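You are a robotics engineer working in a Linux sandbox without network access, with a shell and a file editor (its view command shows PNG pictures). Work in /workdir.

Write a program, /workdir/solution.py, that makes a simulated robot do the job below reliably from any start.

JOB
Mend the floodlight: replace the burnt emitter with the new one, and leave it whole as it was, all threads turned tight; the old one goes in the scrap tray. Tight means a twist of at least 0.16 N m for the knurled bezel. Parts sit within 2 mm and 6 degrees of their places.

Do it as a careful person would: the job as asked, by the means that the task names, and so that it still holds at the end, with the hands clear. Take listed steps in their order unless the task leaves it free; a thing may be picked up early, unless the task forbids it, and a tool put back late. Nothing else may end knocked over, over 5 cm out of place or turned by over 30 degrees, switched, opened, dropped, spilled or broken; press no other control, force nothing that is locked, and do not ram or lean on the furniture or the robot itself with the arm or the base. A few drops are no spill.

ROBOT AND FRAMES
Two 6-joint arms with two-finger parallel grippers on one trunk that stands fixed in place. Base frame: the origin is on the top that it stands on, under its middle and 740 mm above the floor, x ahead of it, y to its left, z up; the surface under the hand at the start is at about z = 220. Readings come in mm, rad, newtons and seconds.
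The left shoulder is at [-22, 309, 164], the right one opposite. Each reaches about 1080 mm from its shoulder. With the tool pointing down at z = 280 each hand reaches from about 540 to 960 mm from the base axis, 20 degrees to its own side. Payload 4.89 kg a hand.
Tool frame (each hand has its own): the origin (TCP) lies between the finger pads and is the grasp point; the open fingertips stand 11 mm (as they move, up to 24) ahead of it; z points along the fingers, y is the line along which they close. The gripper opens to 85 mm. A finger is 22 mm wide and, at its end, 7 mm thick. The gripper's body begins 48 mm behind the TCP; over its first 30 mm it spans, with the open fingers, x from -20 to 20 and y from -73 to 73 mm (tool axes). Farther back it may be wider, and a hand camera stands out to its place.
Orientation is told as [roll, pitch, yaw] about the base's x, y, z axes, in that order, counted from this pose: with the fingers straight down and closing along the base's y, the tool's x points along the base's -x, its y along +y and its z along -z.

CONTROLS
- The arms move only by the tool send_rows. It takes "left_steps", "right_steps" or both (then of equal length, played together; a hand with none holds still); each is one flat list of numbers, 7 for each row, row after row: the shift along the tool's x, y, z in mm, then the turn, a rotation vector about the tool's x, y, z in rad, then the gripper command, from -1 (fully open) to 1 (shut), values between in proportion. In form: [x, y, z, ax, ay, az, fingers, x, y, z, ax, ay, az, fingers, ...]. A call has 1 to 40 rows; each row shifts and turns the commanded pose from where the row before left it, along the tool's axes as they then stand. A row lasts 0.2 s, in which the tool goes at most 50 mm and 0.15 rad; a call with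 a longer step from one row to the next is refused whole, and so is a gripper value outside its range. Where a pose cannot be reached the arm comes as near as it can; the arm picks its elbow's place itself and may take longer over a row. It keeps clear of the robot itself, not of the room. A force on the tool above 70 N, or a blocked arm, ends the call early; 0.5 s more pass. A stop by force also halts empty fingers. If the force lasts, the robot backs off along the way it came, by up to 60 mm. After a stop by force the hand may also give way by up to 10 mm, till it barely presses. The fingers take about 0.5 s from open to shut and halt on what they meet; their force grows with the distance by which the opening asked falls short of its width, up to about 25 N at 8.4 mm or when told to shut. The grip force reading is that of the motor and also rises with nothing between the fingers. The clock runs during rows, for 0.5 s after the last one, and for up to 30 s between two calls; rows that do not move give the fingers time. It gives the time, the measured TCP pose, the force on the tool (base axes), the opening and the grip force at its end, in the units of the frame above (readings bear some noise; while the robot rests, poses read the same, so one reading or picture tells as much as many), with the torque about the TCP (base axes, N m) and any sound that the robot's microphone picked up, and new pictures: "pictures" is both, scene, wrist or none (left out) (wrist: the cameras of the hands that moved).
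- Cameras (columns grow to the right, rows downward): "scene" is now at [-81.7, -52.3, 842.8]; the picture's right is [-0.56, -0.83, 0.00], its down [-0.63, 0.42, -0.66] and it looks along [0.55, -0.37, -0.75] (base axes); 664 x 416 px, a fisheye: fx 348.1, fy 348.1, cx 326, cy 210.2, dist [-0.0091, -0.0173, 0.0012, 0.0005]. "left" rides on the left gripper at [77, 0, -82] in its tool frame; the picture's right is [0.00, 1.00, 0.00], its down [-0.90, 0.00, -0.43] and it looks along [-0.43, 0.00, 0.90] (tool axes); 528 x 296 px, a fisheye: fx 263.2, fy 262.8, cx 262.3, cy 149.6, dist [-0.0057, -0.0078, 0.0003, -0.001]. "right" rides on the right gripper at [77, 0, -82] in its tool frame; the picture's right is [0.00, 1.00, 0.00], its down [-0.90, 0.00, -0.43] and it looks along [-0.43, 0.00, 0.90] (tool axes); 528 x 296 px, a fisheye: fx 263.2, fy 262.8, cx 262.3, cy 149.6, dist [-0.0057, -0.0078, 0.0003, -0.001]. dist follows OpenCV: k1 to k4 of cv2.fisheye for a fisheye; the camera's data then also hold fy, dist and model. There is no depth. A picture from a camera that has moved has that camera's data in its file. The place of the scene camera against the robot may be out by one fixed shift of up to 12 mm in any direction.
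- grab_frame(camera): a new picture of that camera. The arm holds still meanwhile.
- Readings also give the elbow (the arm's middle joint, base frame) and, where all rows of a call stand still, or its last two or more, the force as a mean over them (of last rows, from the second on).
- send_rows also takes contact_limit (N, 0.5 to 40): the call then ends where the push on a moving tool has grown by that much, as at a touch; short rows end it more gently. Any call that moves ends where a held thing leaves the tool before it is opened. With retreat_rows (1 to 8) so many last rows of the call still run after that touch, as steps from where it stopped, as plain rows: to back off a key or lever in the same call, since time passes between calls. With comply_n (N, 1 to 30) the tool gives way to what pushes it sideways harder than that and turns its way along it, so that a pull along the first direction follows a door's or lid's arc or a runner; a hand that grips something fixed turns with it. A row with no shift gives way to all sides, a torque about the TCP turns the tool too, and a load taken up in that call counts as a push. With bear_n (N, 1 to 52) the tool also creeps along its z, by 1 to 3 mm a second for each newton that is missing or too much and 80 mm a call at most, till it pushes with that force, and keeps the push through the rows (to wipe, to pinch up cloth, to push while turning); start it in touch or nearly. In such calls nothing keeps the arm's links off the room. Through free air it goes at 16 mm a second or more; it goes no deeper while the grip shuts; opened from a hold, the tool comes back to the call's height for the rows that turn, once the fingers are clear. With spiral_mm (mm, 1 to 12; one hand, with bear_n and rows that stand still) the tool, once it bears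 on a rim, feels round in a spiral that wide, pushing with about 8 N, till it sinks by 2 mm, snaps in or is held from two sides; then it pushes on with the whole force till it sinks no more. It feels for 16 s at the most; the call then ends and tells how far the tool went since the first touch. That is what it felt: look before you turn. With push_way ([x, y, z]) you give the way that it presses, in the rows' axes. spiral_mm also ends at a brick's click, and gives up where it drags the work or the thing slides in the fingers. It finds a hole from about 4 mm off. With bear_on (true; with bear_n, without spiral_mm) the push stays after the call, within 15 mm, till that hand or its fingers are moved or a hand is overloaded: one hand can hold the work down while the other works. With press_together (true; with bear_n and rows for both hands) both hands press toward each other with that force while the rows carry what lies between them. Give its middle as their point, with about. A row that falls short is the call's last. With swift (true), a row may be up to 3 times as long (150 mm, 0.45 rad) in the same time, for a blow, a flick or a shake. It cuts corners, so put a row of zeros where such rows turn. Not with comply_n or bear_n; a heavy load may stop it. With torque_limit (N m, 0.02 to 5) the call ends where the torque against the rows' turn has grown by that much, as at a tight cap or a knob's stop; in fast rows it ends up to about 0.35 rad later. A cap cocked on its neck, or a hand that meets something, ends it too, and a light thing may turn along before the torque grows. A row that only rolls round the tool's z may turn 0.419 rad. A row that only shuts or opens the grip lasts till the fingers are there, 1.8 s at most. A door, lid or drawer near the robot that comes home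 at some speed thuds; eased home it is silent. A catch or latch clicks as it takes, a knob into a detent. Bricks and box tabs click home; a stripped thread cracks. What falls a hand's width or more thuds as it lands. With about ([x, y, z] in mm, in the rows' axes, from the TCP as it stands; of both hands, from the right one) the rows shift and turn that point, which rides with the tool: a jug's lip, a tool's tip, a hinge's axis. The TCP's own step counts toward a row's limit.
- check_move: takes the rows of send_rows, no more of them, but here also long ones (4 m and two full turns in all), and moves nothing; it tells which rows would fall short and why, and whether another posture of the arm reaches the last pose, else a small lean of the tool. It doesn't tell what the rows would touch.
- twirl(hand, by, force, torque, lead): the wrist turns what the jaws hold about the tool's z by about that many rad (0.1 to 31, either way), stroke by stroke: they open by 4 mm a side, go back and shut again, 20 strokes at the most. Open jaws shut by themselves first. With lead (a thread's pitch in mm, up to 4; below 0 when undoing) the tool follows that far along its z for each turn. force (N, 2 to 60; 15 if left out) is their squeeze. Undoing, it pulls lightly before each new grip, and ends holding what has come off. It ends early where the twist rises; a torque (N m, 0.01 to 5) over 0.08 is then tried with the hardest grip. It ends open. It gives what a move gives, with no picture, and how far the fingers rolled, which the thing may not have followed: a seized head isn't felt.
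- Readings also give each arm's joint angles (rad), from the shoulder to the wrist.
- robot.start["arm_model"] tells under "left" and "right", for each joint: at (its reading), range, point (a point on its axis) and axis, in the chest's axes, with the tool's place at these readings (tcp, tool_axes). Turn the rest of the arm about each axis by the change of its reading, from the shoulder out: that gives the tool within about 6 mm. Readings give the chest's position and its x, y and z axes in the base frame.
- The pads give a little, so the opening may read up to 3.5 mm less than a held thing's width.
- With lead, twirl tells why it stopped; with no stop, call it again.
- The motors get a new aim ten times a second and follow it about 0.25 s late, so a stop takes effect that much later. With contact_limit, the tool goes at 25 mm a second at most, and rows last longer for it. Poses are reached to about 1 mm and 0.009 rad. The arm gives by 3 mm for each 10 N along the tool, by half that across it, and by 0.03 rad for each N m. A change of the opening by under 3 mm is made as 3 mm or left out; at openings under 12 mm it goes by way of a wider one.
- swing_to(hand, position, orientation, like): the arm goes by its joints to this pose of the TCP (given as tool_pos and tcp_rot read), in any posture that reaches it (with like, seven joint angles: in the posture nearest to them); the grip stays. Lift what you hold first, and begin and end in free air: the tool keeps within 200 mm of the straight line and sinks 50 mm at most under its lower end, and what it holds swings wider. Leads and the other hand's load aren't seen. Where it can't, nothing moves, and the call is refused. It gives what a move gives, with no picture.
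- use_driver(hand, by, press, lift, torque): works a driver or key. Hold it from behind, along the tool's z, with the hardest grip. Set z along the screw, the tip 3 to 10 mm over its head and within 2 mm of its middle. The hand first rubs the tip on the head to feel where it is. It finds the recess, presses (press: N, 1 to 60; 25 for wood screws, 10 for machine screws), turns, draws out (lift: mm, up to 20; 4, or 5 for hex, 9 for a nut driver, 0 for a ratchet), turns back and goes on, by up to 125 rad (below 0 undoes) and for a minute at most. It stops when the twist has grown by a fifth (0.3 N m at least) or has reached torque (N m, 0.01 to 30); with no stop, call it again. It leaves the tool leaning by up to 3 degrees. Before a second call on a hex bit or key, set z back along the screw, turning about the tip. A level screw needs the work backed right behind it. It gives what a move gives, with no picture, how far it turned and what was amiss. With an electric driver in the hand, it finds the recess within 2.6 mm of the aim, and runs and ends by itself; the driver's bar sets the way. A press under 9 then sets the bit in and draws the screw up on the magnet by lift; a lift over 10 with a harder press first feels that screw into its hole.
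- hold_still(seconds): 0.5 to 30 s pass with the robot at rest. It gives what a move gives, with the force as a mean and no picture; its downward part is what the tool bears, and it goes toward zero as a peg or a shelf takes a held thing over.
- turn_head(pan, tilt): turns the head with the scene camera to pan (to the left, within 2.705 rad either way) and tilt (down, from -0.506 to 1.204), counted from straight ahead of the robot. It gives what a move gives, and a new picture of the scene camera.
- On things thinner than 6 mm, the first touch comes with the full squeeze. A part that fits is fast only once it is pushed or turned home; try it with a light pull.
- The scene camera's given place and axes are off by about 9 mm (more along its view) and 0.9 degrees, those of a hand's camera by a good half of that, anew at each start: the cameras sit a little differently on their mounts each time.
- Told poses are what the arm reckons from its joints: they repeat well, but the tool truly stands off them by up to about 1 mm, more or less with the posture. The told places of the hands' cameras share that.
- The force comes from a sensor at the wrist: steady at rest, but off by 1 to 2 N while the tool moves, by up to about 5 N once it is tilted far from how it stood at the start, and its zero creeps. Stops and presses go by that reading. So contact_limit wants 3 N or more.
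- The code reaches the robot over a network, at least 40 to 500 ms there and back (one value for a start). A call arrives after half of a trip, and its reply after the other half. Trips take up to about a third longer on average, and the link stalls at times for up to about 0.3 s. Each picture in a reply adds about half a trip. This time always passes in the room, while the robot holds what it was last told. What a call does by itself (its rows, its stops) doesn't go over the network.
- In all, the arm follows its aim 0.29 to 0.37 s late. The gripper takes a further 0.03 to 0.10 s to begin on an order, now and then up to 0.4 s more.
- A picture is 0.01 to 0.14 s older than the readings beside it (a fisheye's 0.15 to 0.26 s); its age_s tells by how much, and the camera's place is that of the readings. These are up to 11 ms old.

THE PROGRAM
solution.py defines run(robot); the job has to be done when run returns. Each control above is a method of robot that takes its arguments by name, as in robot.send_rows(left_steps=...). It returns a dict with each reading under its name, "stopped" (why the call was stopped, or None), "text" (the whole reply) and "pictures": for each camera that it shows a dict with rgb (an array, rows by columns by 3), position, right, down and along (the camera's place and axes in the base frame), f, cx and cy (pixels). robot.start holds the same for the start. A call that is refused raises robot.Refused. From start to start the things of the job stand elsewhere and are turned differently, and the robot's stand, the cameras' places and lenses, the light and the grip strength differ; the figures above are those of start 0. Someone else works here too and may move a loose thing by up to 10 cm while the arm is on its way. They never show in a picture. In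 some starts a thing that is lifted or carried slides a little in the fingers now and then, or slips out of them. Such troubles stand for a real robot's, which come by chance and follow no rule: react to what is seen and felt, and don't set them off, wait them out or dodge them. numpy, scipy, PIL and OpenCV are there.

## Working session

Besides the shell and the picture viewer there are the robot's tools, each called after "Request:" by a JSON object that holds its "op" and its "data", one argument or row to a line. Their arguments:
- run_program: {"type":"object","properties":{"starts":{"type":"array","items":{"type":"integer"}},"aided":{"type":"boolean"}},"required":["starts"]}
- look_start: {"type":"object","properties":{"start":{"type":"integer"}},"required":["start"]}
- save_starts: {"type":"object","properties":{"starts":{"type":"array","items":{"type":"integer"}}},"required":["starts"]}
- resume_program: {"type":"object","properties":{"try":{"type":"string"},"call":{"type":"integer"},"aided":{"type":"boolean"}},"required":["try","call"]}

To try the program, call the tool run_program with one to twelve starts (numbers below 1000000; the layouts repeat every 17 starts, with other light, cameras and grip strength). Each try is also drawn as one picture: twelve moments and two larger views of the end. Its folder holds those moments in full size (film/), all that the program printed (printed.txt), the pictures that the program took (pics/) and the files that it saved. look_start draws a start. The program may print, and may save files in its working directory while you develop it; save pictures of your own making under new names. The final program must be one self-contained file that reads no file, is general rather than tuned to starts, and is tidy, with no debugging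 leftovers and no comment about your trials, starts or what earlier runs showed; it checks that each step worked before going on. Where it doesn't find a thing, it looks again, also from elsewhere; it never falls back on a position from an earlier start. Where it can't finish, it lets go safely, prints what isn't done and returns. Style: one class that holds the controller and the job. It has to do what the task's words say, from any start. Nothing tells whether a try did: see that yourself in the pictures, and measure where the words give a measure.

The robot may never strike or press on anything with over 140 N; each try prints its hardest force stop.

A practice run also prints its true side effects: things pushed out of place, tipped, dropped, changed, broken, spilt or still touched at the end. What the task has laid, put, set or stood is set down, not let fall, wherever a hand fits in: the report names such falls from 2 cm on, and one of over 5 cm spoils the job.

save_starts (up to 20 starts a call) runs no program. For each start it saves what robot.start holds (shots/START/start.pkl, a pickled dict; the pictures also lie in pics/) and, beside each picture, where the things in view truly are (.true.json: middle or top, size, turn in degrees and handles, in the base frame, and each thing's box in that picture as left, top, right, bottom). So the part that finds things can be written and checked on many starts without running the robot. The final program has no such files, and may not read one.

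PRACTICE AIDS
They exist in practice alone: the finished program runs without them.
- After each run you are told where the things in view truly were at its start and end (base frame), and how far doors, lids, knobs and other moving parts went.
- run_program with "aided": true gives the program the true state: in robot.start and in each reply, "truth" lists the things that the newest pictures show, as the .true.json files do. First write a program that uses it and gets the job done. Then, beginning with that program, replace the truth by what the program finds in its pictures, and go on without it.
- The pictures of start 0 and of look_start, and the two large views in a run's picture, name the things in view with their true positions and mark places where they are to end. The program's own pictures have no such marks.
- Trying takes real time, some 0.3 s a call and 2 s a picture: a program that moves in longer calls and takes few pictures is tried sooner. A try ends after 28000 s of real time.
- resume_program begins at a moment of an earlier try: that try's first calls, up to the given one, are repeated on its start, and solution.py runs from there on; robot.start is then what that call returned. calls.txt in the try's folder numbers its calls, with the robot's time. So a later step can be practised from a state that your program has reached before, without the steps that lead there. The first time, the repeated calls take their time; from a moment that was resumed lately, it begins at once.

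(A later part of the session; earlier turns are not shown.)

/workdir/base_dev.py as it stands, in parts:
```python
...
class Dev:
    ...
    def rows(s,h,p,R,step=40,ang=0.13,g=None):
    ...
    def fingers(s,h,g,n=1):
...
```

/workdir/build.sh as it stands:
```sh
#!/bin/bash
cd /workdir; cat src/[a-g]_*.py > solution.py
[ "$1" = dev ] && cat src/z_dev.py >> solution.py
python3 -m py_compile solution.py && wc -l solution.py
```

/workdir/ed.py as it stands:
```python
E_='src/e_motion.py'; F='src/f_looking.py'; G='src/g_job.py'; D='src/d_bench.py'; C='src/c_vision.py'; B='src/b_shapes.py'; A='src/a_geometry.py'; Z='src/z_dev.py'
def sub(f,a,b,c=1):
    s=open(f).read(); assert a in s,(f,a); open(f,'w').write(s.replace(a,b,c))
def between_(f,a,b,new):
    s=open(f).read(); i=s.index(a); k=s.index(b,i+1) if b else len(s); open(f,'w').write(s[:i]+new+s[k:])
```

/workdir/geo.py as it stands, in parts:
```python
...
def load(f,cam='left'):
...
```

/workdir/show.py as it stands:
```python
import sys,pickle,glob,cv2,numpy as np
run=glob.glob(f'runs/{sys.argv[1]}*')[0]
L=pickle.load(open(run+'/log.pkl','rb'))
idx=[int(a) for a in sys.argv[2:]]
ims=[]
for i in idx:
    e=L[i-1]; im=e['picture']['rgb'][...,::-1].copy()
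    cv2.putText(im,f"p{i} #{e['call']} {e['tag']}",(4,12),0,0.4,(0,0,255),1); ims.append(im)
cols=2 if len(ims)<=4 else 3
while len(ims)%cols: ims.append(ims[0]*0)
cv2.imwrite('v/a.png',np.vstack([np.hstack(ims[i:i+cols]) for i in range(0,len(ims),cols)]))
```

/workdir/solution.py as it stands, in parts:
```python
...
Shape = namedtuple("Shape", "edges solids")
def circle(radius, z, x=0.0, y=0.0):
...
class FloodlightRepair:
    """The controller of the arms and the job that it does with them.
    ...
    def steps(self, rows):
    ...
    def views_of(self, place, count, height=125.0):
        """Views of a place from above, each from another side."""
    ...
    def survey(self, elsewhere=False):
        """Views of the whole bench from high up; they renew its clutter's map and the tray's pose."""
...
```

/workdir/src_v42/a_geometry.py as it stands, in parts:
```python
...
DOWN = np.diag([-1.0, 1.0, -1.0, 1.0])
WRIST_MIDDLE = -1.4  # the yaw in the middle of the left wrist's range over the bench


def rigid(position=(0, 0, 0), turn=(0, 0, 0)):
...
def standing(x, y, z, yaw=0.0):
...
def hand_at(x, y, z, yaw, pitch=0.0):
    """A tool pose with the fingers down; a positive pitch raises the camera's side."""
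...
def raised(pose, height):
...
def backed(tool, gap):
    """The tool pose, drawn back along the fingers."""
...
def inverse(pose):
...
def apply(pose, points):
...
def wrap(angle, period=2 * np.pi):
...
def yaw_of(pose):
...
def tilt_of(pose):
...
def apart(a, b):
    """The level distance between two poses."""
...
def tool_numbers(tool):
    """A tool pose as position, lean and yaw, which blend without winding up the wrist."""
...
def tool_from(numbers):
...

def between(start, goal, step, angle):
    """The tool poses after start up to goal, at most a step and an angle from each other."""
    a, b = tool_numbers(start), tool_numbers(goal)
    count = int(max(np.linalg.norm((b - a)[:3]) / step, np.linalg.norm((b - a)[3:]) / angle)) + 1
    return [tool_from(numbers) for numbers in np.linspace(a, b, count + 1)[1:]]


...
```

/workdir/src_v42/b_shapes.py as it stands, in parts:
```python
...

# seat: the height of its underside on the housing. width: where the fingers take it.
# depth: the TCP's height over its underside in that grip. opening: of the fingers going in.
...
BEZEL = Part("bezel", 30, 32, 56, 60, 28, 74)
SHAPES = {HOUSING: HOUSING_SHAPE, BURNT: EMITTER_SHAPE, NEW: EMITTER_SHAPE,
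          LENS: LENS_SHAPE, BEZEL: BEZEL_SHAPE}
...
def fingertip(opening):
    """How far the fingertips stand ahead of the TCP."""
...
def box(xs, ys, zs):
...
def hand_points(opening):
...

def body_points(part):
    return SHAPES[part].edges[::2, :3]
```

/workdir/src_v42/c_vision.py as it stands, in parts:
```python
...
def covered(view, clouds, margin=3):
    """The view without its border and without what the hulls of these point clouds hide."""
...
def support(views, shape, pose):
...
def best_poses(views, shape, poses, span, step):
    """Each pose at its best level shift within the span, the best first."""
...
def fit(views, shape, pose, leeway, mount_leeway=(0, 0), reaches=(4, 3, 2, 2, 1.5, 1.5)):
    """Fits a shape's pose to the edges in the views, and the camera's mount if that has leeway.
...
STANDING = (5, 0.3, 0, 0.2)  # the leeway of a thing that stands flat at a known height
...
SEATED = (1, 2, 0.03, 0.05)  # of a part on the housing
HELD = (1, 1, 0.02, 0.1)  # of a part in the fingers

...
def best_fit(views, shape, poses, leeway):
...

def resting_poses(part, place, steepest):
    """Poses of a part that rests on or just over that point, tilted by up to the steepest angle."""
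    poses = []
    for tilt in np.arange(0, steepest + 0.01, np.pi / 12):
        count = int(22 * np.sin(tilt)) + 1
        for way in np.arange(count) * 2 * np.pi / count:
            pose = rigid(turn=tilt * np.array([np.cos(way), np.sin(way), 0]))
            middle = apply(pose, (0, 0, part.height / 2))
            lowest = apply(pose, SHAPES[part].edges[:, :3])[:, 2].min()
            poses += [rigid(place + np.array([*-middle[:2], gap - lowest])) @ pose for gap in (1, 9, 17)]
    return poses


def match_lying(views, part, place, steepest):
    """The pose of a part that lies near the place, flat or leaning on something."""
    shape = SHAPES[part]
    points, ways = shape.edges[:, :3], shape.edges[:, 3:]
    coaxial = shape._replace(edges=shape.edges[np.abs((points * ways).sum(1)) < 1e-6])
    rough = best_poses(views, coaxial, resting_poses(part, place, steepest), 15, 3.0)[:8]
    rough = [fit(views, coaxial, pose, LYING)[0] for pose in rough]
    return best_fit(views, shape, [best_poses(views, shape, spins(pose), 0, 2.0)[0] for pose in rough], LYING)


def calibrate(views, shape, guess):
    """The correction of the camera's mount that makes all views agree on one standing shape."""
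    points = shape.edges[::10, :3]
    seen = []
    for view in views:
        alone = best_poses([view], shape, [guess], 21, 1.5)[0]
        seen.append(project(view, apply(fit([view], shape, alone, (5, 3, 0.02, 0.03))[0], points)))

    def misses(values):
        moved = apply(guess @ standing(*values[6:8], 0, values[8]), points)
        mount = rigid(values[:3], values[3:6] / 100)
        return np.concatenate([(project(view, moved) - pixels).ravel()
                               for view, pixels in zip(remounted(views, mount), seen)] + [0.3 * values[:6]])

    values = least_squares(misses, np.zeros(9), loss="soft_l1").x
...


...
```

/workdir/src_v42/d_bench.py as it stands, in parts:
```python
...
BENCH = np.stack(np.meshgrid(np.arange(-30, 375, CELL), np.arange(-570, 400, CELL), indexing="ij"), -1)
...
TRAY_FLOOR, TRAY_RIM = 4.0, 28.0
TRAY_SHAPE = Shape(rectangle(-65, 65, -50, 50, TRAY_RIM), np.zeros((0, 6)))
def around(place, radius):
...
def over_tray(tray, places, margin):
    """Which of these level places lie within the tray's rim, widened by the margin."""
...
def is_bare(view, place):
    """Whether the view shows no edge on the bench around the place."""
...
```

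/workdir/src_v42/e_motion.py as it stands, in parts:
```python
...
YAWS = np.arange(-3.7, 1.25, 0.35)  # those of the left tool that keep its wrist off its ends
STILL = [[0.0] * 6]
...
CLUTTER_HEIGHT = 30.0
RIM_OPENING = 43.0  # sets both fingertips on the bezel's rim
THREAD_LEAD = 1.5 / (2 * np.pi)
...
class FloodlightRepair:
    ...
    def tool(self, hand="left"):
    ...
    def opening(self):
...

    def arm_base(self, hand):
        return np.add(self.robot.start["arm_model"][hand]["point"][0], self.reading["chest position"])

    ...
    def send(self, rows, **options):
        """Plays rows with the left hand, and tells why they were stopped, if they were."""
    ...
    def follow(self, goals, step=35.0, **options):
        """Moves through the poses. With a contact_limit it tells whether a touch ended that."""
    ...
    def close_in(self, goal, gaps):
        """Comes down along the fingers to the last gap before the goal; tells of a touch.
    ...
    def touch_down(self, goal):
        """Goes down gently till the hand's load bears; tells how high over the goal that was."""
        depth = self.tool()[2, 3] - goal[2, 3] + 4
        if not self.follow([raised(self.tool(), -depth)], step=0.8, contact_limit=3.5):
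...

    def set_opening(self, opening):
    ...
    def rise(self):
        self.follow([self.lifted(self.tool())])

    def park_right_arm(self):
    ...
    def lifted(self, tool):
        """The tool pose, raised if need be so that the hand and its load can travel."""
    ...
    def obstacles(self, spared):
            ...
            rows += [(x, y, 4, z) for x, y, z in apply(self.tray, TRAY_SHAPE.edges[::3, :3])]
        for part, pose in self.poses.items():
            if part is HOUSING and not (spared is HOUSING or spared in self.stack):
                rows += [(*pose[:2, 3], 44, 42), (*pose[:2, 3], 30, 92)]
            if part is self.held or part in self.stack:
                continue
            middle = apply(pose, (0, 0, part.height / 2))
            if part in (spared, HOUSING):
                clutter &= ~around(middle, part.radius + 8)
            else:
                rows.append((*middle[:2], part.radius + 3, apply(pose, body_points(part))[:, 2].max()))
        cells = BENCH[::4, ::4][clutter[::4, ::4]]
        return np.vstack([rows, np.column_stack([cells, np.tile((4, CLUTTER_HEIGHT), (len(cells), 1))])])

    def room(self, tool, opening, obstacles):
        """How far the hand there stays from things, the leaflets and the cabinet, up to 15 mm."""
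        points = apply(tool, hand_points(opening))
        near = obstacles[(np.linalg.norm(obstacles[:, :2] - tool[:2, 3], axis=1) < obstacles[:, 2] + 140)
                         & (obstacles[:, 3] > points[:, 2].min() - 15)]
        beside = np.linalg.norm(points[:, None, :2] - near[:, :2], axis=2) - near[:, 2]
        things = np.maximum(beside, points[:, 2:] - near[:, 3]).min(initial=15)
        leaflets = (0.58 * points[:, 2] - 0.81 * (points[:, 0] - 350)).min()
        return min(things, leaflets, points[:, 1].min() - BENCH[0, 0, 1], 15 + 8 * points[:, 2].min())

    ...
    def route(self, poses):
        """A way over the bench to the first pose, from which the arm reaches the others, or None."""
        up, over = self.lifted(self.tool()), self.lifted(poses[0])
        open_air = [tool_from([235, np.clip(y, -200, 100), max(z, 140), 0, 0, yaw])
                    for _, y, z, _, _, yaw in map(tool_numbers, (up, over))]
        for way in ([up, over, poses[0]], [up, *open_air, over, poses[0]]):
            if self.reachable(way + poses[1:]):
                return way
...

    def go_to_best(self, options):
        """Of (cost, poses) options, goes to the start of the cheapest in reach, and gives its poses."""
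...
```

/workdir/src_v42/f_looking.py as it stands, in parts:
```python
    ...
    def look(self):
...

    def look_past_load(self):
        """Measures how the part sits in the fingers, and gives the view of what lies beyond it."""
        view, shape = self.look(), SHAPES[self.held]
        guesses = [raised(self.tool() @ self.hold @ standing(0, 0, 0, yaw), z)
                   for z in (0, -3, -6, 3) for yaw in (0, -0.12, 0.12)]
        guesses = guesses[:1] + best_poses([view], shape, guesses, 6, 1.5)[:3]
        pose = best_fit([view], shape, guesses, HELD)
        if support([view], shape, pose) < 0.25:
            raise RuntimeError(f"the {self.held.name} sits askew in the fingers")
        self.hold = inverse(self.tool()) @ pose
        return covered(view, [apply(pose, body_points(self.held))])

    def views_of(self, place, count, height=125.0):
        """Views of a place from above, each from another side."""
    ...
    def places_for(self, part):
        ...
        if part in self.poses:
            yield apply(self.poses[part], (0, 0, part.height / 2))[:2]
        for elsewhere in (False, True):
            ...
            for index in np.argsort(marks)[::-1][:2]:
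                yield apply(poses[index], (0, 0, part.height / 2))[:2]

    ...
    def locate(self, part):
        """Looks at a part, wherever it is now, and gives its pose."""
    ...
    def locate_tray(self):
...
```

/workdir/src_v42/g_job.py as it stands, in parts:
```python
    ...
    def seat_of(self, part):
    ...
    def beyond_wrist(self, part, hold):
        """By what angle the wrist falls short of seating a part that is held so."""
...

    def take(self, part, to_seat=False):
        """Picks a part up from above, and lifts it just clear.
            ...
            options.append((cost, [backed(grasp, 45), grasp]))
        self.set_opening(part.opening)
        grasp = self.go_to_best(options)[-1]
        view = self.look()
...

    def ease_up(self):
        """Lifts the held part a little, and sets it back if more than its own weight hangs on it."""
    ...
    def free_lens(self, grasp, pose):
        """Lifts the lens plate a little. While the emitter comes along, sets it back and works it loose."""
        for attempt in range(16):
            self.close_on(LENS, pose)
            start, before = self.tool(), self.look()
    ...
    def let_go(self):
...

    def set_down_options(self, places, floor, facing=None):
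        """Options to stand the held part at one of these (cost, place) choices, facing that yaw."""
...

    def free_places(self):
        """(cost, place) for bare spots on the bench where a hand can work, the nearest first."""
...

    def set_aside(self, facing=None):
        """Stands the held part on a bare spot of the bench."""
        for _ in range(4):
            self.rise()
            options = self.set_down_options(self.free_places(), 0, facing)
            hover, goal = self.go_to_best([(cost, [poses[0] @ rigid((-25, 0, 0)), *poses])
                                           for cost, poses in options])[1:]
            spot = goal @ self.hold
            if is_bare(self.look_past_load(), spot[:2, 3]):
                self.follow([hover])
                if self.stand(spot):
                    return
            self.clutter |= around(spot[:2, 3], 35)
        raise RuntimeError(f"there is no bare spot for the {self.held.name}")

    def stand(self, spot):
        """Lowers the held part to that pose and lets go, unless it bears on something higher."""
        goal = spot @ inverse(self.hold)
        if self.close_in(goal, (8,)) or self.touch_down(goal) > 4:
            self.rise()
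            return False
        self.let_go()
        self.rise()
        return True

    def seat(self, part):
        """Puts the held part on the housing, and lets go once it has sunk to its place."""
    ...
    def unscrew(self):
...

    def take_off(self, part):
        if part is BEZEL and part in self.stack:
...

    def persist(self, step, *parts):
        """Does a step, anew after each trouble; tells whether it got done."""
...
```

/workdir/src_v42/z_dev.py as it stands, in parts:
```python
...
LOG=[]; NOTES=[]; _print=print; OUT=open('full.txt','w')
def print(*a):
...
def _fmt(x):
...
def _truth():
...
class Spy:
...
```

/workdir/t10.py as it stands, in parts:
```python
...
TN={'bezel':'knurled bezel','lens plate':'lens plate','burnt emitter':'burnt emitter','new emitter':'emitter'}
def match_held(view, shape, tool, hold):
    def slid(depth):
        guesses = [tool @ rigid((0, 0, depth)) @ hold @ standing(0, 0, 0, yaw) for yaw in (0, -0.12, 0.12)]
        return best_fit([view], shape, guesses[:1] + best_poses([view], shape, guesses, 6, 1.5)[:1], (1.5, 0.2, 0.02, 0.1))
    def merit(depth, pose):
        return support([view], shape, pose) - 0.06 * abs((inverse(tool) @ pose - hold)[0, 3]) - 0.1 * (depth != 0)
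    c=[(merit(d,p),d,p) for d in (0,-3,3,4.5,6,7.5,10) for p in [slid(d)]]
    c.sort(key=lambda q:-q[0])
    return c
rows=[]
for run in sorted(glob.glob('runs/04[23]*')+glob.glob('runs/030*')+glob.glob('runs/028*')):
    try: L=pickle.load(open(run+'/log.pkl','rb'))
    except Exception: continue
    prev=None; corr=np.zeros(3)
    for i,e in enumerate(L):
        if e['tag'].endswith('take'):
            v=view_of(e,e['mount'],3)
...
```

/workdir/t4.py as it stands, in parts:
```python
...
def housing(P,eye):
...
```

```bash
cd /workdir && cat > e1.py <<'E'
from ed import *
# geometry
sub(A,'''def between(start''','''def levelled(tool):
    """The tool pose with its fingers turned straight down."""
    return tool_from(tool_numbers(tool) * (1, 1, 1, 0, 0, 1))


def pitch_of(up):
    """The tool's pitch at which this direction in the tool's frame points up."""
    return np.arctan2(up[0], -up[2])


def between(start''')
sub(A,'''WRIST_MIDDLE = -1.4  # the yaw in the middle of the left wrist's range over the bench
''','''WRIST_MIDDLE = -1.4  # the yaw in the middle of the left wrist's range over the bench
PITCHES = (-0.5, 1.12)  # between these the camera and the wrist stay clear of the bench
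''')
# shapes
between_(B,'# seat: the height','SHAPES =','''# seat: the height of its underside on the housing. width: where the fingers take it from above.
# depth: the TCP's height over its underside in that grip. waist: the height of a grip across its rim.
Part = namedtuple("Part", "name radius height seat width depth waist")
HOUSING = Part("housing", 44, 78, 0, 0, 0, 0)
BURNT = Part("burnt emitter", 23, 15, 69.5, 8, 29, 1.5)
NEW = Part("new emitter", 23, 15, 69.5, 8, 29, 1.5)
LENS = Part("lens plate", 24, 11, 72.5, 48, 23, 5.5)
BEZEL = Part("bezel", 30, 32, 56, 60, 28, 22)
''')
between_(B,'def body_points',None,'''def wrist_points(tool, arm_base):
    """Points around the three joints of the wrist, in the base frame."""
    joint = apply(tool, (0, 0, -242))
    x, y = joint[:2] - arm_base[:2]
    bearing = np.arctan2(y, x) + 134 / np.hypot(x, y)
    axle = np.array([-np.sin(bearing), np.cos(bearing), 0])
    link = np.cross(axle, tool[:3, 2])
    link *= 100 / np.linalg.norm(link)
    return np.vstack([joint + offset + box(*3 * [(-50, 50)]) for offset in (0, link, link + 127 * axle)])


def body_points(part):
    return SHAPES[part].edges[::2, :3]


def middle_of(part, pose):
    return apply(pose, (0, 0, part.height / 2))


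def resting(part, pose, place):
    """The part turned as in that pose, with its middle over the place and its lowest point on it."""
    lowest = apply(pose, body_points(part))[:, 2].min()
    return rigid(place - np.array([*middle_of(part, pose)[:2], lowest])) @ pose


''')
# vision
between_(C,'def resting_poses','def match_lying','''def resting_poses(part, place, steepest):
    """Poses of a part that rests on or just over that point, tilted by up to the steepest angle."""
    poses = []
    for tilt in np.arange(0, steepest + 0.01, np.pi / 12):
        count = int(22 * np.sin(tilt)) + 1
        for way in np.arange(count) * 2 * np.pi / count:
            pose = resting(part, rigid(turn=tilt * np.array([np.cos(way), np.sin(way), 0])), place)
            poses += [raised(pose, gap) for gap in (1, 9, 17)]
    return poses


''')
sub(C,'''HELD = (1, 1, 0.02, 0.1)  # of a part in the fingers''','''HELD = (1.5, 0.2, 0.02, 0.1)  # of a part in the fingers''')
sub(C,'''def calibrate(''','''def match_held(view, shape, tool, hold):
    """The pose of a part in the fingers.

    One view tells little of its distance, so it counts as having slid down only where that
    explains why it shows off its place along the tool's x.
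    """
    choices = []
    for slide in (0, -3, 3, 4.5, 6, 7.5, 10):
        guesses = [backed(tool, -slide) @ hold @ standing(0, 0, 0, yaw) for yaw in (0, -0.12, 0.12)]
        pose = best_fit([view], shape, guesses[:1] + best_poses([view], shape, guesses, 6, 1.5)[:1], HELD)
        doubt = 0.06 * abs((inverse(tool) @ pose - hold)[0, 3]) + 0.12 * (slide != 0)
        choices.append((support([view], shape, pose) - doubt, pose))
    return max(choices, key=lambda choice: choice[0])[1]


def calibrate(''')
# motion
sub(E_,'''RIM_OPENING =''','''GAP = 15.0  # how much wider than a part the fingers open
UPRIGHT = 0.6  # the greatest tilt of a part that is taken from above
RIM_OPENING =''')
sub(E_,'''        self.follow([self.lifted(self.tool())])
''','''        self.follow([self.lifted(self.tool()), self.lifted(levelled(self.lifted(self.tool())))])
''')
between_(E_,'        for part, pose in self.poses.items():\n            if part is HOUSING and not','        cells = BENCH','''        for part, pose in self.poses.items():
            if part is HOUSING and not (spared in self.poses and apart(self.poses[spared], pose) < 35):
                rows += [(*pose[:2, 3], 44, 42), (*pose[:2, 3], 30, 92)]
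            if part is self.held or part in self.stack:
                continue
            middle = middle_of(part, pose)
            if part in (spared, HOUSING):
                clutter &= ~around(middle, part.radius + 8)
            else:
                rows.append((*middle[:2], part.radius + 3, apply(pose, body_points(part))[:, 2].max()))
''')
sub(E_,'''        points = apply(tool, hand_points(opening))
        near = obstacles[(np.linalg.norm(obstacles[:, :2] - tool[:2, 3], axis=1) < obstacles[:, 2] + 140)
''','''        points = apply(tool, hand_points(opening))
        if tilt_of(tool @ DOWN) > UPRIGHT:
            points = np.vstack([points, wrist_points(tool, self.arm_base("left"))])
        reach = np.linalg.norm(points[:, :2] - tool[:2, 3], axis=1).max() + 15
        near = obstacles[(np.linalg.norm(obstacles[:, :2] - tool[:2, 3], axis=1) < obstacles[:, 2] + reach)
''')
sub(E_,'''        up, over = self.lifted(self.tool()), self.lifted(poses[0])
''','''        up, over = self.lifted(self.tool()), self.lifted(levelled(poses[0]))
        down = [over, self.lifted(poses[0]), poses[0]]
''')
sub(E_,'''([up, over, poses[0]], [up, *open_air, over, poses[0]])''','''([up, *down], [up, *open_air, *down])''')
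sub(E_,'''depth = self.tool()[2, 3] - goal[2, 3] + 4''','''depth = self.tool()[2, 3] - goal[2, 3] + 10''')
# looking
between_(F,'    def look_past_load','    def views_of','''    def look_past_load(self):
        """Measures how an upright part sits in the fingers, and gives the view of what lies beyond it."""
        view, shape = self.look(), SHAPES[self.held]
        if self.holds_upright():
            pose = match_held(view, shape, self.tool(), self.hold)
            if support([view], shape, pose) > 0.25:
                self.hold = inverse(self.tool()) @ pose
        return covered(view, [apply(self.tool() @ self.hold, body_points(self.held))])

''')
sub(E_,'''    def arm_base(''','''    def holds_upright(self):
        return tilt_of(DOWN @ self.hold) < 0.2

    def arm_base(''')
sub(F,'yield apply(self.poses[part], (0, 0, part.height / 2))[:2]','yield middle_of(part, self.poses[part])[:2]')
sub(F,'yield apply(poses[index], (0, 0, part.height / 2))[:2]','yield middle_of(part, poses[index])[:2]')
# job
between_(G,'    def take(self','    def ease_up','''    def grasps_from_above(self, part, pose, to_seat):
        """Yields (cost, grasp) for an upright part.

        An emitter is taken with its pin holes beside the fingers, or else higher than the pins.
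        """
        for yaw in YAWS:
            over_pins = part in (BURNT, NEW) and abs(np.cos(yaw - yaw_of(pose))) < 0.87
            grasp = pose @ hand_at(0, 0, part.depth + 5 * over_pins, yaw - yaw_of(pose))
            awkward = to_seat and self.beyond_wrist(part, inverse(grasp) @ pose) > 0
            yield 20 * over_pins + 25 * awkward, grasp

    def grasps_across(self, part, pose):
        """Yields (cost, grasp) for a fallen part; the nearer to upright the wrist can turn it, the cheaper."""
        floor, tip = apply(pose, body_points(part))[:, 2].min(), fingertip(2 * part.radius)
        tips = box((-11, 11), (-part.radius - GAP, part.radius + GAP), (tip, tip))
        for spin, pitch in product(np.arange(36) * np.pi / 18, np.arange(-10, 11) * 0.265):
            grasp = backed(pose @ hand_at(0, 0, part.waist, spin, pitch), tip - 10)
            if PITCHES[0] - 0.05 < pitch_of(grasp[2, :3]) < PITCHES[1] and abs(grasp[2, 1]) < 0.4:
                lift = max(floor + 1.5 - apply(grasp, tips)[:, 2].min(), 0)
                cost = 25 * abs(pitch - np.clip(pitch, *PITCHES)) + 3 * abs(pitch) + 20 * abs(grasp[2, 1])
                if lift < 12:
                    yield cost, raised(grasp, lift)

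    def take(self, part, pose, to_seat=False):
        """Picks up the part that lies at the pose, and lifts it just clear."""
        width, grasps = part.width, self.grasps_from_above(part, pose, to_seat)
        if tilt_of(pose) > UPRIGHT:
            width, grasps = 2 * part.radius, self.grasps_across(part, pose)
        obstacles = self.obstacles(part)
        self.set_opening(width + GAP)
        grasp = self.go_to_best([
            (cost + abs(tool_numbers(grasp)[5] - self.yaw()) - 2 * self.room(grasp, width + GAP, obstacles),
             [backed(grasp, 45), grasp]) for cost, grasp in grasps])[-1]
        view = self.look()
        seen = fit([view], SHAPES[part], pose, (2, 0, 0, 0.05))[0]
        if support([view], SHAPES[part], seen) < 0.25 or apart(seen, pose) > 2.5:
            raise RuntimeError(f"the {part.name} has been moved")
        if self.close_in(grasp, (18, 8, 0)):
            raise RuntimeError(f"the fingers met something on their way to the {part.name}")
        if part is LENS and BURNT in self.stack and np.linalg.norm((pose - self.seat_of(LENS))[:3, 3]) < 3:
            self.free_lens(grasp, pose)
        else:
            self.close_on(part, pose, width)
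            self.ease_up()
        self.stack.pop(part, None)
        if pose[2, 3] < 3:
            self.clutter &= ~around(pose[:2, 3], part.radius + 8)

    def close_on(self, part, pose, width):
        self.set_opening(0)
        if abs(self.opening() - width) > 3.5:
            self.set_opening(width + GAP)
            raise RuntimeError(f"the fingers missed the {part.name}")
        self.held, self.hold = part, inverse(self.tool()) @ pose
        self.hold[1, 3] = 0

''')
sub(G,'self.close_on(LENS, pose)','self.close_on(LENS, pose, LENS.width)')
sub(G,'''        self.set_opening(part.opening)
        self.send(2 * STILL)''','''        self.set_opening(self.opening() + GAP)
        self.send(2 * STILL)''')
between_(G,'    def set_down_options','    def free_places','''    def go_over(self, places, floor, facing=None):
        """Takes the held part over the best of these (cost, place) choices, to face that yaw there.

        Gives the tool's pose that sets it down, as upright as the wrist allows.
        """
        obstacles, options = self.obstacles(None), []
        pitch = np.clip(pitch_of(self.hold[:3, 2]), *PITCHES)
        for (cost, place), yaw in product(places, YAWS):
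            spot = resting(self.held, hand_at(0, 0, 0, yaw, pitch) @ self.hold, (*place, floor))
            goal = spot @ inverse(self.hold)
            cost += 8 * abs(yaw - self.yaw()) if facing is None else 150 * abs(wrap(yaw_of(spot) - facing))
            options.append((cost - 20 * self.room(goal, self.opening() + GAP, obstacles),
                            [self.lifted(levelled(goal)) @ rigid((-25, 0, 0)), self.lifted(goal), goal]))
        return self.go_to_best(options)[-1]

''')
between_(G,'    def set_aside','    def seat(self','''    def set_aside(self, facing=None):
        """Sets the held part down on a bare spot of the bench."""
        for attempt in range(5):
            self.rise()
            spot = self.go_over(self.free_places(), 0, facing) @ self.hold
            if is_bare(self.look_past_load(), spot[:2, 3]) and self.stand(spot, 4 + 6 * attempt):
                return
            self.clutter |= around(spot[:2, 3], 35)
        raise RuntimeError(f"there is no bare spot for the {self.held.name}")

    def stand(self, spot, leeway):
        """Lowers the held part to that pose, and lets go if it bears within the leeway of it."""
        goal = spot @ inverse(self.hold)
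        self.follow([self.lifted(goal)])
        if not self.follow([raised(goal, 12)], step=5.0, contact_limit=5):
            self.touch_down(goal)
        borne = self.tool()[2, 3] < goal[2, 3] + leeway
        if borne:
            self.let_go()
        self.rise()
        return borne

''')
between_(G,'    def take_off','    def persist','''    def fetch(self, part, to_seat):
        """Takes a part. One that has fallen over, or faces the wrong way for the wrist, is first stood right."""
        for _ in range(5):
            self.take(part, self.locate(part), to_seat)
            if not self.holds_upright():
                self.set_aside()
            elif to_seat and self.beyond_wrist(part, self.hold) > 0.1:
                self.set_aside(facing=yaw_of(self.seat_of(part)))
            else:
                return
        raise RuntimeError(f"the {part.name} doesn't come upright")

    def take_off(self, part):
        if part is BEZEL and part in self.stack:
            self.unscrew()
        pose = self.locate(part)
        if apart(pose, self.poses[HOUSING]) < 60:
            self.take(part, pose)
            self.set_aside()

    def is_scrapped(self):
        return BURNT not in self.stack and over_tray(self.tray, middle_of(BURNT, self.locate(BURNT))[:2], -20)

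    def scrap(self):
        self.locate_tray()
        if self.is_scrapped():
            return
        self.fetch(BURNT, to_seat=False)
        self.rise()
        places = [(np.hypot(x, y), apply(self.tray, (x, y, 0))[:2]) for x, y in product((0, -24, 24), (0, -12, 12))]
        spot = self.go_over(places, TRAY_FLOOR) @ self.hold
        view = self.look_past_load()
        seen = fit([view], TRAY_SHAPE, self.tray, STANDING)[0]
        if support([view], TRAY_SHAPE, seen) < 0.3 or not self.stand(spot, 10):
            raise RuntimeError("the scrap tray has been moved")
        if not self.is_scrapped():
            raise RuntimeError("the burnt emitter isn't in the tray")

    def put_on(self, part):
        self.fetch(part, to_seat=True)
        self.seat(part)
        pose = inverse(self.poses[HOUSING]) @ self.locate(part)
        if part not in self.stack or abs(pose[2, 3] - self.stack[part]) > 2.5 or tilt_of(pose) > 0.07:
            raise RuntimeError(f"the {part.name} doesn't sit right")

''')
E
python3 e1.py && ./build.sh dev && grep -n "\.opening\b[^(]" src/*.py; python3 - <<'E'
import pickle,numpy as np
L=pickle.load(open('runs/043_start10/log.pkl','rb'))
for i in (46,47,48): print(L[i]['call'],L[i]['tag'],list(L[i]['poses']),L[i]['stack'])
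E
cat exp.py | head -30
```

```text
1365 solution.py
244 take/locate/views_of ['housing', 'bezel', 'lens plate', 'burnt emitter'] {}
247 take/locate/views_of ['housing', 'bezel', 'lens plate', 'burnt emitter'] {}
251 _run_code/put_on/take ['housing', 'bezel', 'lens plate', 'burnt emitter', 'new emitter'] {}
def state(j):
    r=j.robot.grab_frame(camera='left'); t={x['name']:x for x in r['truth']}
    return t['lens plate']['centre'][2]-t['burnt emitter']['centre'][2], t['lens plate']['yaw'], t['burnt emitter']['yaw'], t['floodlight housing']['yaw'], t['burnt emitter']['centre'], j.reading['left_force']
def run(robot):
    j=FloodlightRepair(robot); j.grip=1-2*62/85
    t0=j.tool(); rng=np.random.default_rng(7); out=''
    for k in range(40):
        j.follow([t0@rigid((0,1.5*(-1)**k,-rng.uniform(0,2)))],step=4)
        j.set_opening(0); t1=j.tool(); j.follow([raised(t1,4)],step=2); s=state(j)
        out+=('.' if s[0]>2.5 else 'C')+f"{s[1]-s[2]:.0f} "
        j.follow([raised(t1,1)],step=1.5); j.set_opening(62)
    print(out)
```

```bash
cd /workdir && cat > mkx.py <<'E'
# usage: mkx.py run logindex  -> solution.py = src + dev harness + state + exp.py
import sys,pickle,glob,numpy as np,subprocess
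L=pickle.load(open(f'runs/{sys.argv[1]}/log.pkl','rb')); e=L[int(sys.argv[2])-1]
print('call',e['call'],e['tag'],list(e['poses']),e['stack'],e['held'],e['opening'])
code=''.join(open(f).read() for f in sorted(glob.glob('src/[a-g]_*.py'))+['src/z_dev.py'])
ls=lambda a:None if a is None else np.asarray(a).tolist()
code+=f'''
def restore(robot):
    r=Spy(robot); j=FloodlightRepair(r); r.job=j
    P={{p.name:p for p in SHAPES}}
    j.mount=np.array({ls(e['mount'])})
    j.poses={{P[k]:np.array(v) for k,v in { {k:ls(v) for k,v in e['poses'].items()} }.items()}}
    j.stack={{P[k]:v for k,v in { {k:float(v) for k,v in e['stack'].items()} }.items()}}
    j.grip=1-2*{e['opening']}/85
    r.start=dict(robot.start); r.start.setdefault('arm_model',{pickle.load(open(sorted(glob.glob('shots/*/start.pkl'))[0],'rb'))['arm_model']!r})
    j.reading=r.send_rows(left_steps=j.steps(STILL))
    return j
def run(robot):
    j=restore(robot)
    try: experiment(j)
    finally: pickle.dump(LOG,open('log.pkl','wb'))
'''+open('exp.py').read()
open('solution.py','w').write(code); subprocess.run('python3 -m py_compile solution.py',shell=True)
E
cat > exp.py <<'E'
def shots(j,part):
    j.views_of(middle_of(part,j.poses[part])[:2],3)
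    _print('shots',len(LOG),part.name,_fmt(j.poses[part]),_truth())
def experiment(j):
    global support
    j.survey()
    real=support
    for part in (BEZEL,LENS):
        pose=j.locate(part)
        j.poses[part]=pose@rigid((0,0,part.height),(np.pi,0,0))
        support=lambda *a:1
        j.take(part,j.poses[part]); j.set_aside(); shots(j,part)
        j.survey()
        j.take(part,j.poses[part]); 
        j.holds_upright=lambda:False
        j.set_aside(); shots(j,part)
        support=real
    pose=j.locate(NEW)
    j.poses[NEW]=pose@rigid((0,0,3),(np.pi,0,0))
    SH=SHAPES[NEW]; SHAPES[NEW]=Shape(np.vstack([circle(23,3),circle(23,0)]),SH.solids[:1]); support=lambda *a:1
    j.take(NEW,j.poses[NEW]); j.set_aside(); shots(j,NEW)
    j.survey()
E
python3 mkx.py 043_start10 48
```

```text
call 247 take/locate/views_of ['housing', 'bezel', 'lens plate', 'burnt emitter'] {} None 85.3
```

Request:
{"op": "resume_program", "data": {
  "try": "043_start10",
  "call": 247,
  "aided": true
}}

```text
start 10: the program crashed; ended at 414 s after 1 calls; force stops 0; side effects: none; picture: runs/044_start10/film.png
truly, at the start (base frame, mm): floodlight housing middle [224.0, -222.0, 39.0], turned -148.0 degrees; emitter middle [195.0, -117.0, 8.0], turned 40.0 degrees; lens plate middle [224.0, -222.0, 78.0], turned -148.0 degrees; knurled bezel middle [224.0, -222.0, 72.0], turned -148.0 degrees; burnt emitter middle [224.0, -222.0, 77.0], turned -148.0 degrees; flood scrap top [231.0, -397.0, 4.0], turned -83.0 degrees; leaflet middle [463.0, -211.0, 133.0], turned -89.0 degrees; top tool cabinet drawer middle [251.0, -900.0, 132.0], slid to 0.0 (shut 0.0, open 375.0); ribbed block middle [248.0, -30.0, 8.0], turned -90.0 degrees; ribbed block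 middle [138.0, -30.0, 8.0], turned -90.0 degrees; second tool cabinet drawer middle [251.0, -900.0, 39.0], slid to 0.0 (shut 0.0, open 375.0); leaflet middle [487.0, 290.0, 133.0], turned -90.0 degrees
truly, at the end (base frame, mm): floodlight housing middle [222.0, -223.0, 39.0], turned -148.0 degrees; emitter middle [195.0, -117.0, 8.0], turned 40.0 degrees; lens plate middle [277.0, -120.0, 6.0], turned -85.0 degrees; knurled bezel middle [116.0, -174.0, 16.0], turned -125.0 degrees; burnt emitter middle [233.0, -395.0, 12.0], turned -148.0 degrees; flood scrap top [231.0, -397.0, 4.0], turned -83.0 degrees; ribbed block middle [248.0, -30.0, 8.0], turned -90.0 degrees; ribbed block middle [138.0, -30.0, 8.0], turned -90.0 degrees; white keypad middle [28.0, -105.0, 8.0], turned -89.0 degrees; leaflet middle [463.0, -211.0, 133.0], turned -89.0 degrees; scrap tray middle [231.0, -397.0, 14.0], turned -83.0 degrees; blue balun carton middle [208.0, 290.0, 8.0], turned -86.0 degrees
truly, parts that move: top tool cabinet drawer slides from 0 (shut) to 375 (open) mm: 0 at the start, 0 to 0 on the way, 0 at the end; second tool cabinet drawer slides from 0 (shut) to 375 (open) mm: 0 at the start, 0 to 0 on the way, 0 at the end
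Traceback (most recent call last):
  File "solution.py", line 1378, in run
    j=restore(robot)
  File "solution.py", line 1375, in restore
    j.reading=r.send_rows(left_steps=j.steps(STILL))
              ~~~~~~~~~~~^^^^^^^^^^^^^^^^^^^^^^^^^^^
  File "solution.py", line 1329, in f
    r=getattr(s.r,k)(**kw); s.n+=1
Refused: -1.0070588235294116 is not a number from -1 to 1
```

```bash
cd /workdir && sed -i "s|j.grip=1-2\*{e\['opening'\]}/85|j.grip=max(-1,1-2*{e['opening']}/85)|" mkx.py && python3 mkx.py 043_start10 48
```

```text
call 247 take/locate/views_of ['housing', 'bezel', 'lens plate', 'burnt emitter'] {} None 85.3
```

Request:
{"op": "resume_program", "data": {
  "try": "043_start10",
  "call": 247,
  "aided": true
}}

```text
start 10: the program crashed; ended at 667 s after 149 calls; force stops 0; side effects: none; picture: runs/045_start10/film.png
truly, at the start (base frame, mm): floodlight housing middle [224.0, -222.0, 39.0], turned -148.0 degrees; emitter middle [195.0, -117.0, 8.0], turned 40.0 degrees; lens plate middle [224.0, -222.0, 78.0], turned -148.0 degrees; knurled bezel middle [224.0, -222.0, 72.0], turned -148.0 degrees; burnt emitter middle [224.0, -222.0, 77.0], turned -148.0 degrees; flood scrap top [231.0, -397.0, 4.0], turned -83.0 degrees; leaflet middle [463.0, -211.0, 133.0], turned -89.0 degrees; top tool cabinet drawer middle [251.0, -900.0, 132.0], slid to 0.0 (shut 0.0, open 375.0); ribbed block middle [248.0, -30.0, 8.0], turned -90.0 degrees; ribbed block middle [138.0, -30.0, 8.0], turned -90.0 degrees; second tool cabinet drawer middle [251.0, -900.0, 39.0], slid to 0.0 (shut 0.0, open 375.0); leaflet middle [487.0, 290.0, 133.0], turned -90.0 degrees
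truly, at the end (base frame, mm): floodlight housing middle [222.0, -223.0, 39.0], turned -148.0 degrees; emitter middle [195.0, -117.0, 8.0], turned 40.0 degrees; lens plate middle [141.0, -197.0, 6.0], turned -164.0 degrees; knurled bezel middle [187.0, 125.0, 16.0], turned -92.0 degrees; burnt emitter middle [233.0, -395.0, 12.0], turned -148.0 degrees; flood scrap top [231.0, -397.0, 4.0], turned -83.0 degrees; white keypad middle [28.0, -105.0, 8.0], turned -89.0 degrees; ribbed block middle [138.0, -30.0, 8.0], turned -90.0 degrees; ribbed block middle [248.0, -30.0, 8.0], turned -90.0 degrees; scrap tray middle [231.0, -397.0, 14.0], turned -83.0 degrees; leaflet middle [463.0, -211.0, 133.0], turned -89.0 degrees
truly, parts that move: top tool cabinet drawer slides from 0 (shut) to 375 (open) mm: 0 at the start, 0 to 0 on the way, 0 at the end; second tool cabinet drawer slides from 0 (shut) to 375 (open) mm: 0 at the start, 0 to 0 on the way, 0 at the end; brown mailer right inner wall turns from 90 (shut) to 0 (open) degrees: 0 at the start, 0 to 0 on the way, 0 at the end; brown mailer right outer wall turns from 90 (shut) to 0 (open) degrees: -0 at the start, -0 to -0 on the way, -0 at the end; brown mailer right back ear turns from 90 (shut) to 0 (open) degrees: 0 at the start, 0 to 0 on the way, 0 at the end; brown mailer right wall top turns from 90 (shut) to 0 (open) degrees: 0 at the start, 0 to 0 on the way, 0 at the end; brown mailer right lid wing turns from 90 (shut) to 0 (open) degrees: 0 at the start, 0 to 0 on the way, 0 at the end
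shots 10 bezel <[128.3  67.5  30.1] y-152.0 t87.4> flo[222,-223,39]-148/0 knu[111,62,30]-62/90 len[277,-120,6]-85/0 bur[233,-395,12]-148/0 emi[195,-117,8]40/0
shots 18 bezel <[181.2 121.2  26.6] y-131.5 t62.4> flo[222,-223,39]-148/0 knu[187,125,16]-92/180 len[277,-120,6]-85/0 bur[233,-395,12]-148/0 emi[195,-117,8]40/0
shots 25 lens plate <[ 114.5 -169.6   24.9] y148.3 t123.4> flo[222,-223,39]-148/0 knu[187,125,16]-92/180 len[111,-187,6]-154/0 bur[233,-395,12]-148/0 emi[195,-117,8]40/0
Traceback (most recent call last):
  File "solution.py", line 1379, in run
    try: experiment(j)
         ~~~~~~~~~~^^^
  File "solution.py", line 1394, in experiment
    j.take(part,j.poses[part]);
    ~~~~~~^^^^^^^^^^^^^^^^^^^^
  File "solution.py", line 1342, in w
    try: r=g(self,*a,**k)
           ~^^^^^^^^^^^^^
  File "solution.py", line 1018, in take
    self.close_on(part, pose, width)
    ~~~~~~~~~~~~~^^^^^^^^^^^^^^^^^^^
  File "solution.py", line 1342, in w
    try: r=g(self,*a,**k)
           ~^^^^^^^^^^^^^
  File "solution.py", line 1028, in close_on
    raise RuntimeError(f"the fingers missed the {part.name}")
RuntimeError: the fingers missed the lens plate
```

```bash
cd /workdir && cut -c1-180 runs/045_start10/full.txt | grep -v survey; python3 show.py 045_start10 6 7 8 9 10 15 16 17 18
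```

```text
#16 p5 434s locate(bezel) -> <[ 114.1 -173.9   -0. ] y-100.1 t0.5> flo[222,-223,39]-148/0 knu[116,-174,16]-125/0 len[277,-120,6]-85/0 bur[233,-395,12]-148/0 emi[195,-117,8]40/0
#32 p6 453s close_on(bezel, <[ 114.  -173.7   32. ] y126.9 t179.5>, 60) -> None z23.4 F[-0.4, -0.2, 1.3] T0.06 w59.9
#33 p6 455s ease_up() -> None z29.2 F[-0.4, -0.4, 0.0] T0.04 w59.9
#33 p6 455s take(bezel, <[ 114.  -173.7   32. ] y126.9 t179.5>) -> None 
#37 p7 468s look_past_load() -> view <[7.5 0.  5.6] y178.8 t151.6>
#40 p7 481s touch_down(<[120.7  63.6  34. ] y28.6 t115.8>) -> 0.43 z34.4 F[4.3, 1.6, 3.4] T-0.11 w59.7
#43 p7 487s stand(<[128.1  67.6  29.7] y-151.7 t87.4>, 4) -> True 
#43 p7 487s set_aside() -> None 
#70 p14 527s close_on(bezel, <[128.3  67.5  30.1] y-152.0 t87.4>, 60) -> None z39.4 F[0.9, 2.0, 2.1] T0.1 w59.1
#71 p14 529s ease_up() -> None z44.7 F[1.9, 1.2, -1.0] T0.07 w59.1
#71 p14 529s take(bezel, <[128.3  67.5  30.1] y-152.0 t87.4>) -> None 
#75 p15 534s look_past_load() -> view <[-21.7   0.   -8.4] y20.3 t91.1>
#78 p15 546s touch_down(<[167.3 113.6  44.1] y-151.8 t151.4>) -> 0.26 z44.4 F[1.8, 0.3, 2.0] T-0.03 w59.1
#81 p15 551s stand(<[180.5 120.7  26.3] y-131.6 t62.5>, 4) -> True 
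#81 p15 551s set_aside() -> None 
#97 p20 572s locate(lens plate) -> <[ 275.6 -119.8    0.3] y-85.4 t0.3> flo[222,-223,39]-148/0 knu[187,125,16]-92/180 len[277,-120,6]-85/0 bur[233,-395,12]-148/0 emi[195,-117,8]40/
#105 p21 588s close_on(lens plate, <[ 275.6 -119.8   11.3] y-149.3 t179.7>, 48) -> None z25.9 F[2.6, 2.3, 3.6] T0.17 w47.5
#106 p21 590s ease_up() -> None z31.2 F[2.9, 1.8, 0.3] T0.14 w47.5
#106 p21 590s take(lens plate, <[ 275.6 -119.8   11.3] y-149.3 t179.7>) -> None 
#114 p22 599s look_past_load() -> view <[  2.1   0.  -15.5] y-121.1 t151.9>
#117 p22 611s touch_down(<[ 114.4 -160.1   38.7] y-91.7 t151.4>) -> -1.15 z37.5 F[-0.5, 0.9, 1.1] T0.07 w47.5
#120 p22 616s stand(<[ 114.2 -169.4   26.1] y147.8 t123.3>, 4) -> True 
#120 p22 616s set_aside() -> None 
#149 close_on(lens plate, <[ 114.5 -169.6   24.9] y148.3 t123.4>, 48) !! the fingers missed the lens plate | 
#149 take(lens plate, <[ 114.5 -169.6   24.9] y148.3 t123.4>) !! the fingers missed the lens plate | 
```

View /workdir/v/a.png

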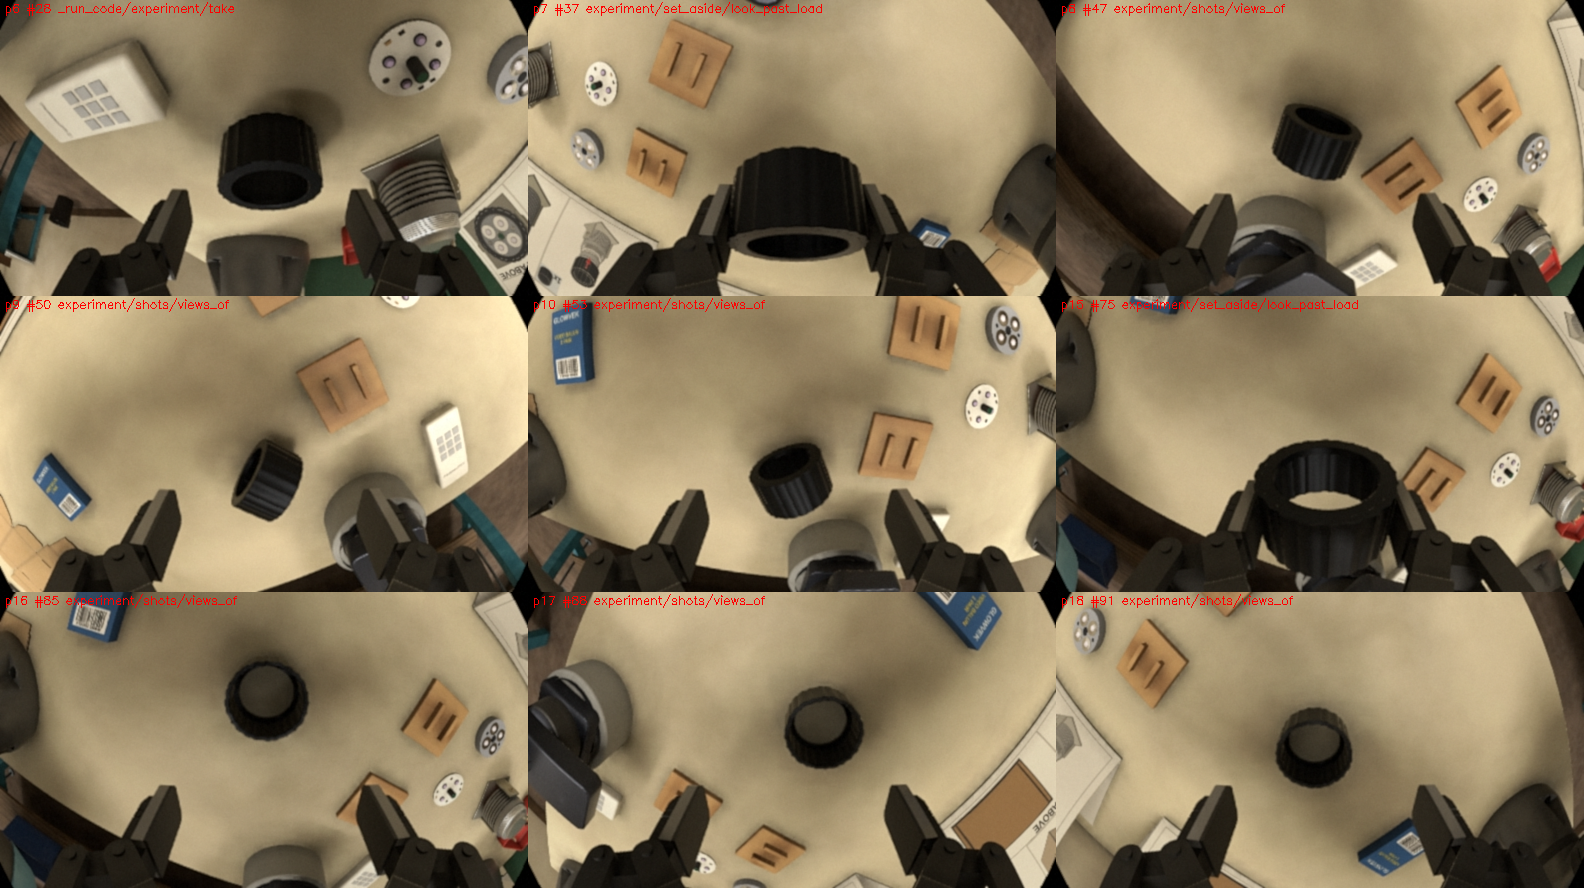

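```bash
cd /workdir && cat > e2.py <<'E'
from ed import *
between_(G,'    def grasps_across','    def take(self','''    def grasps_across(self, part, pose):
        """Yields (cost, grasp) for a fallen part: cheap if the wrist can turn it upright, else onto its side."""
        floor, tip = apply(pose, body_points(part))[:, 2].min(), fingertip(2 * part.radius)
        tips = box((-11, 11), (-part.radius - GAP, part.radius + GAP), (tip, tip))
        tipping = np.arctan2(part.radius, part.height / 2)
        for spin, pitch in product(np.arange(36) * np.pi / 18, np.arange(-3.1, 3.15, 0.1)):
            grasp = backed(pose @ hand_at(0, 0, part.waist, spin, pitch), tip - 10)
            if PITCHES[0] < pitch_of(grasp[2, :3]) < PITCHES[1] and abs(grasp[2, 1]) < 0.4:
                lift = max(floor + 1.5 - apply(grasp, tips)[:, 2].min(), 0)
                tilt = abs(pitch - np.clip(pitch, *PITCHES))
                cost = 40 * (tilt > tipping - 0.2) + 40 * (tilt > np.pi - tipping - 0.1) + 15 * tilt
                if lift < 12:
                    yield cost + 3 * abs(pitch) + 20 * abs(grasp[2, 1]), raised(grasp, lift)

''')
E
python3 e2.py; cat > exp.py <<'E'
def shots(j,part):
    j.views_of(middle_of(part,j.poses[part])[:2],3)
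    _print('shots',len(LOG),part.name,_fmt(j.poses[part]),_truth())
def experiment(j):
    global support
    j.survey()
    real=support
    for part in (LENS,):
        pose=j.locate(part)
        j.poses[part]=pose@rigid((0,0,part.height),(np.pi,0,0))
        support=lambda *a:1
        j.take(part,j.poses[part]); j.set_aside(); shots(j,part)
        j.survey()
        try:
            j.take(part,j.poses[part]); 
            j.holds_upright=lambda:False
            j.set_aside(); shots(j,part)
        except RuntimeError as e: _print(e)
        support=real
    pose=j.locate(NEW)
    j.poses[NEW]=pose@rigid((0,0,3),(np.pi,0,0))
    SH=SHAPES[NEW]; SHAPES[NEW]=Shape(np.vstack([circle(23,3),circle(23,0)]),SH.solids[:1]); support=lambda *a:1
    j.take(NEW,j.poses[NEW]); j.set_aside(); shots(j,NEW)
    j.survey()
E
python3 mkx.py 043_start10 48
```

```text
call 247 take/locate/views_of ['housing', 'bezel', 'lens plate', 'burnt emitter'] {} None 85.3
```

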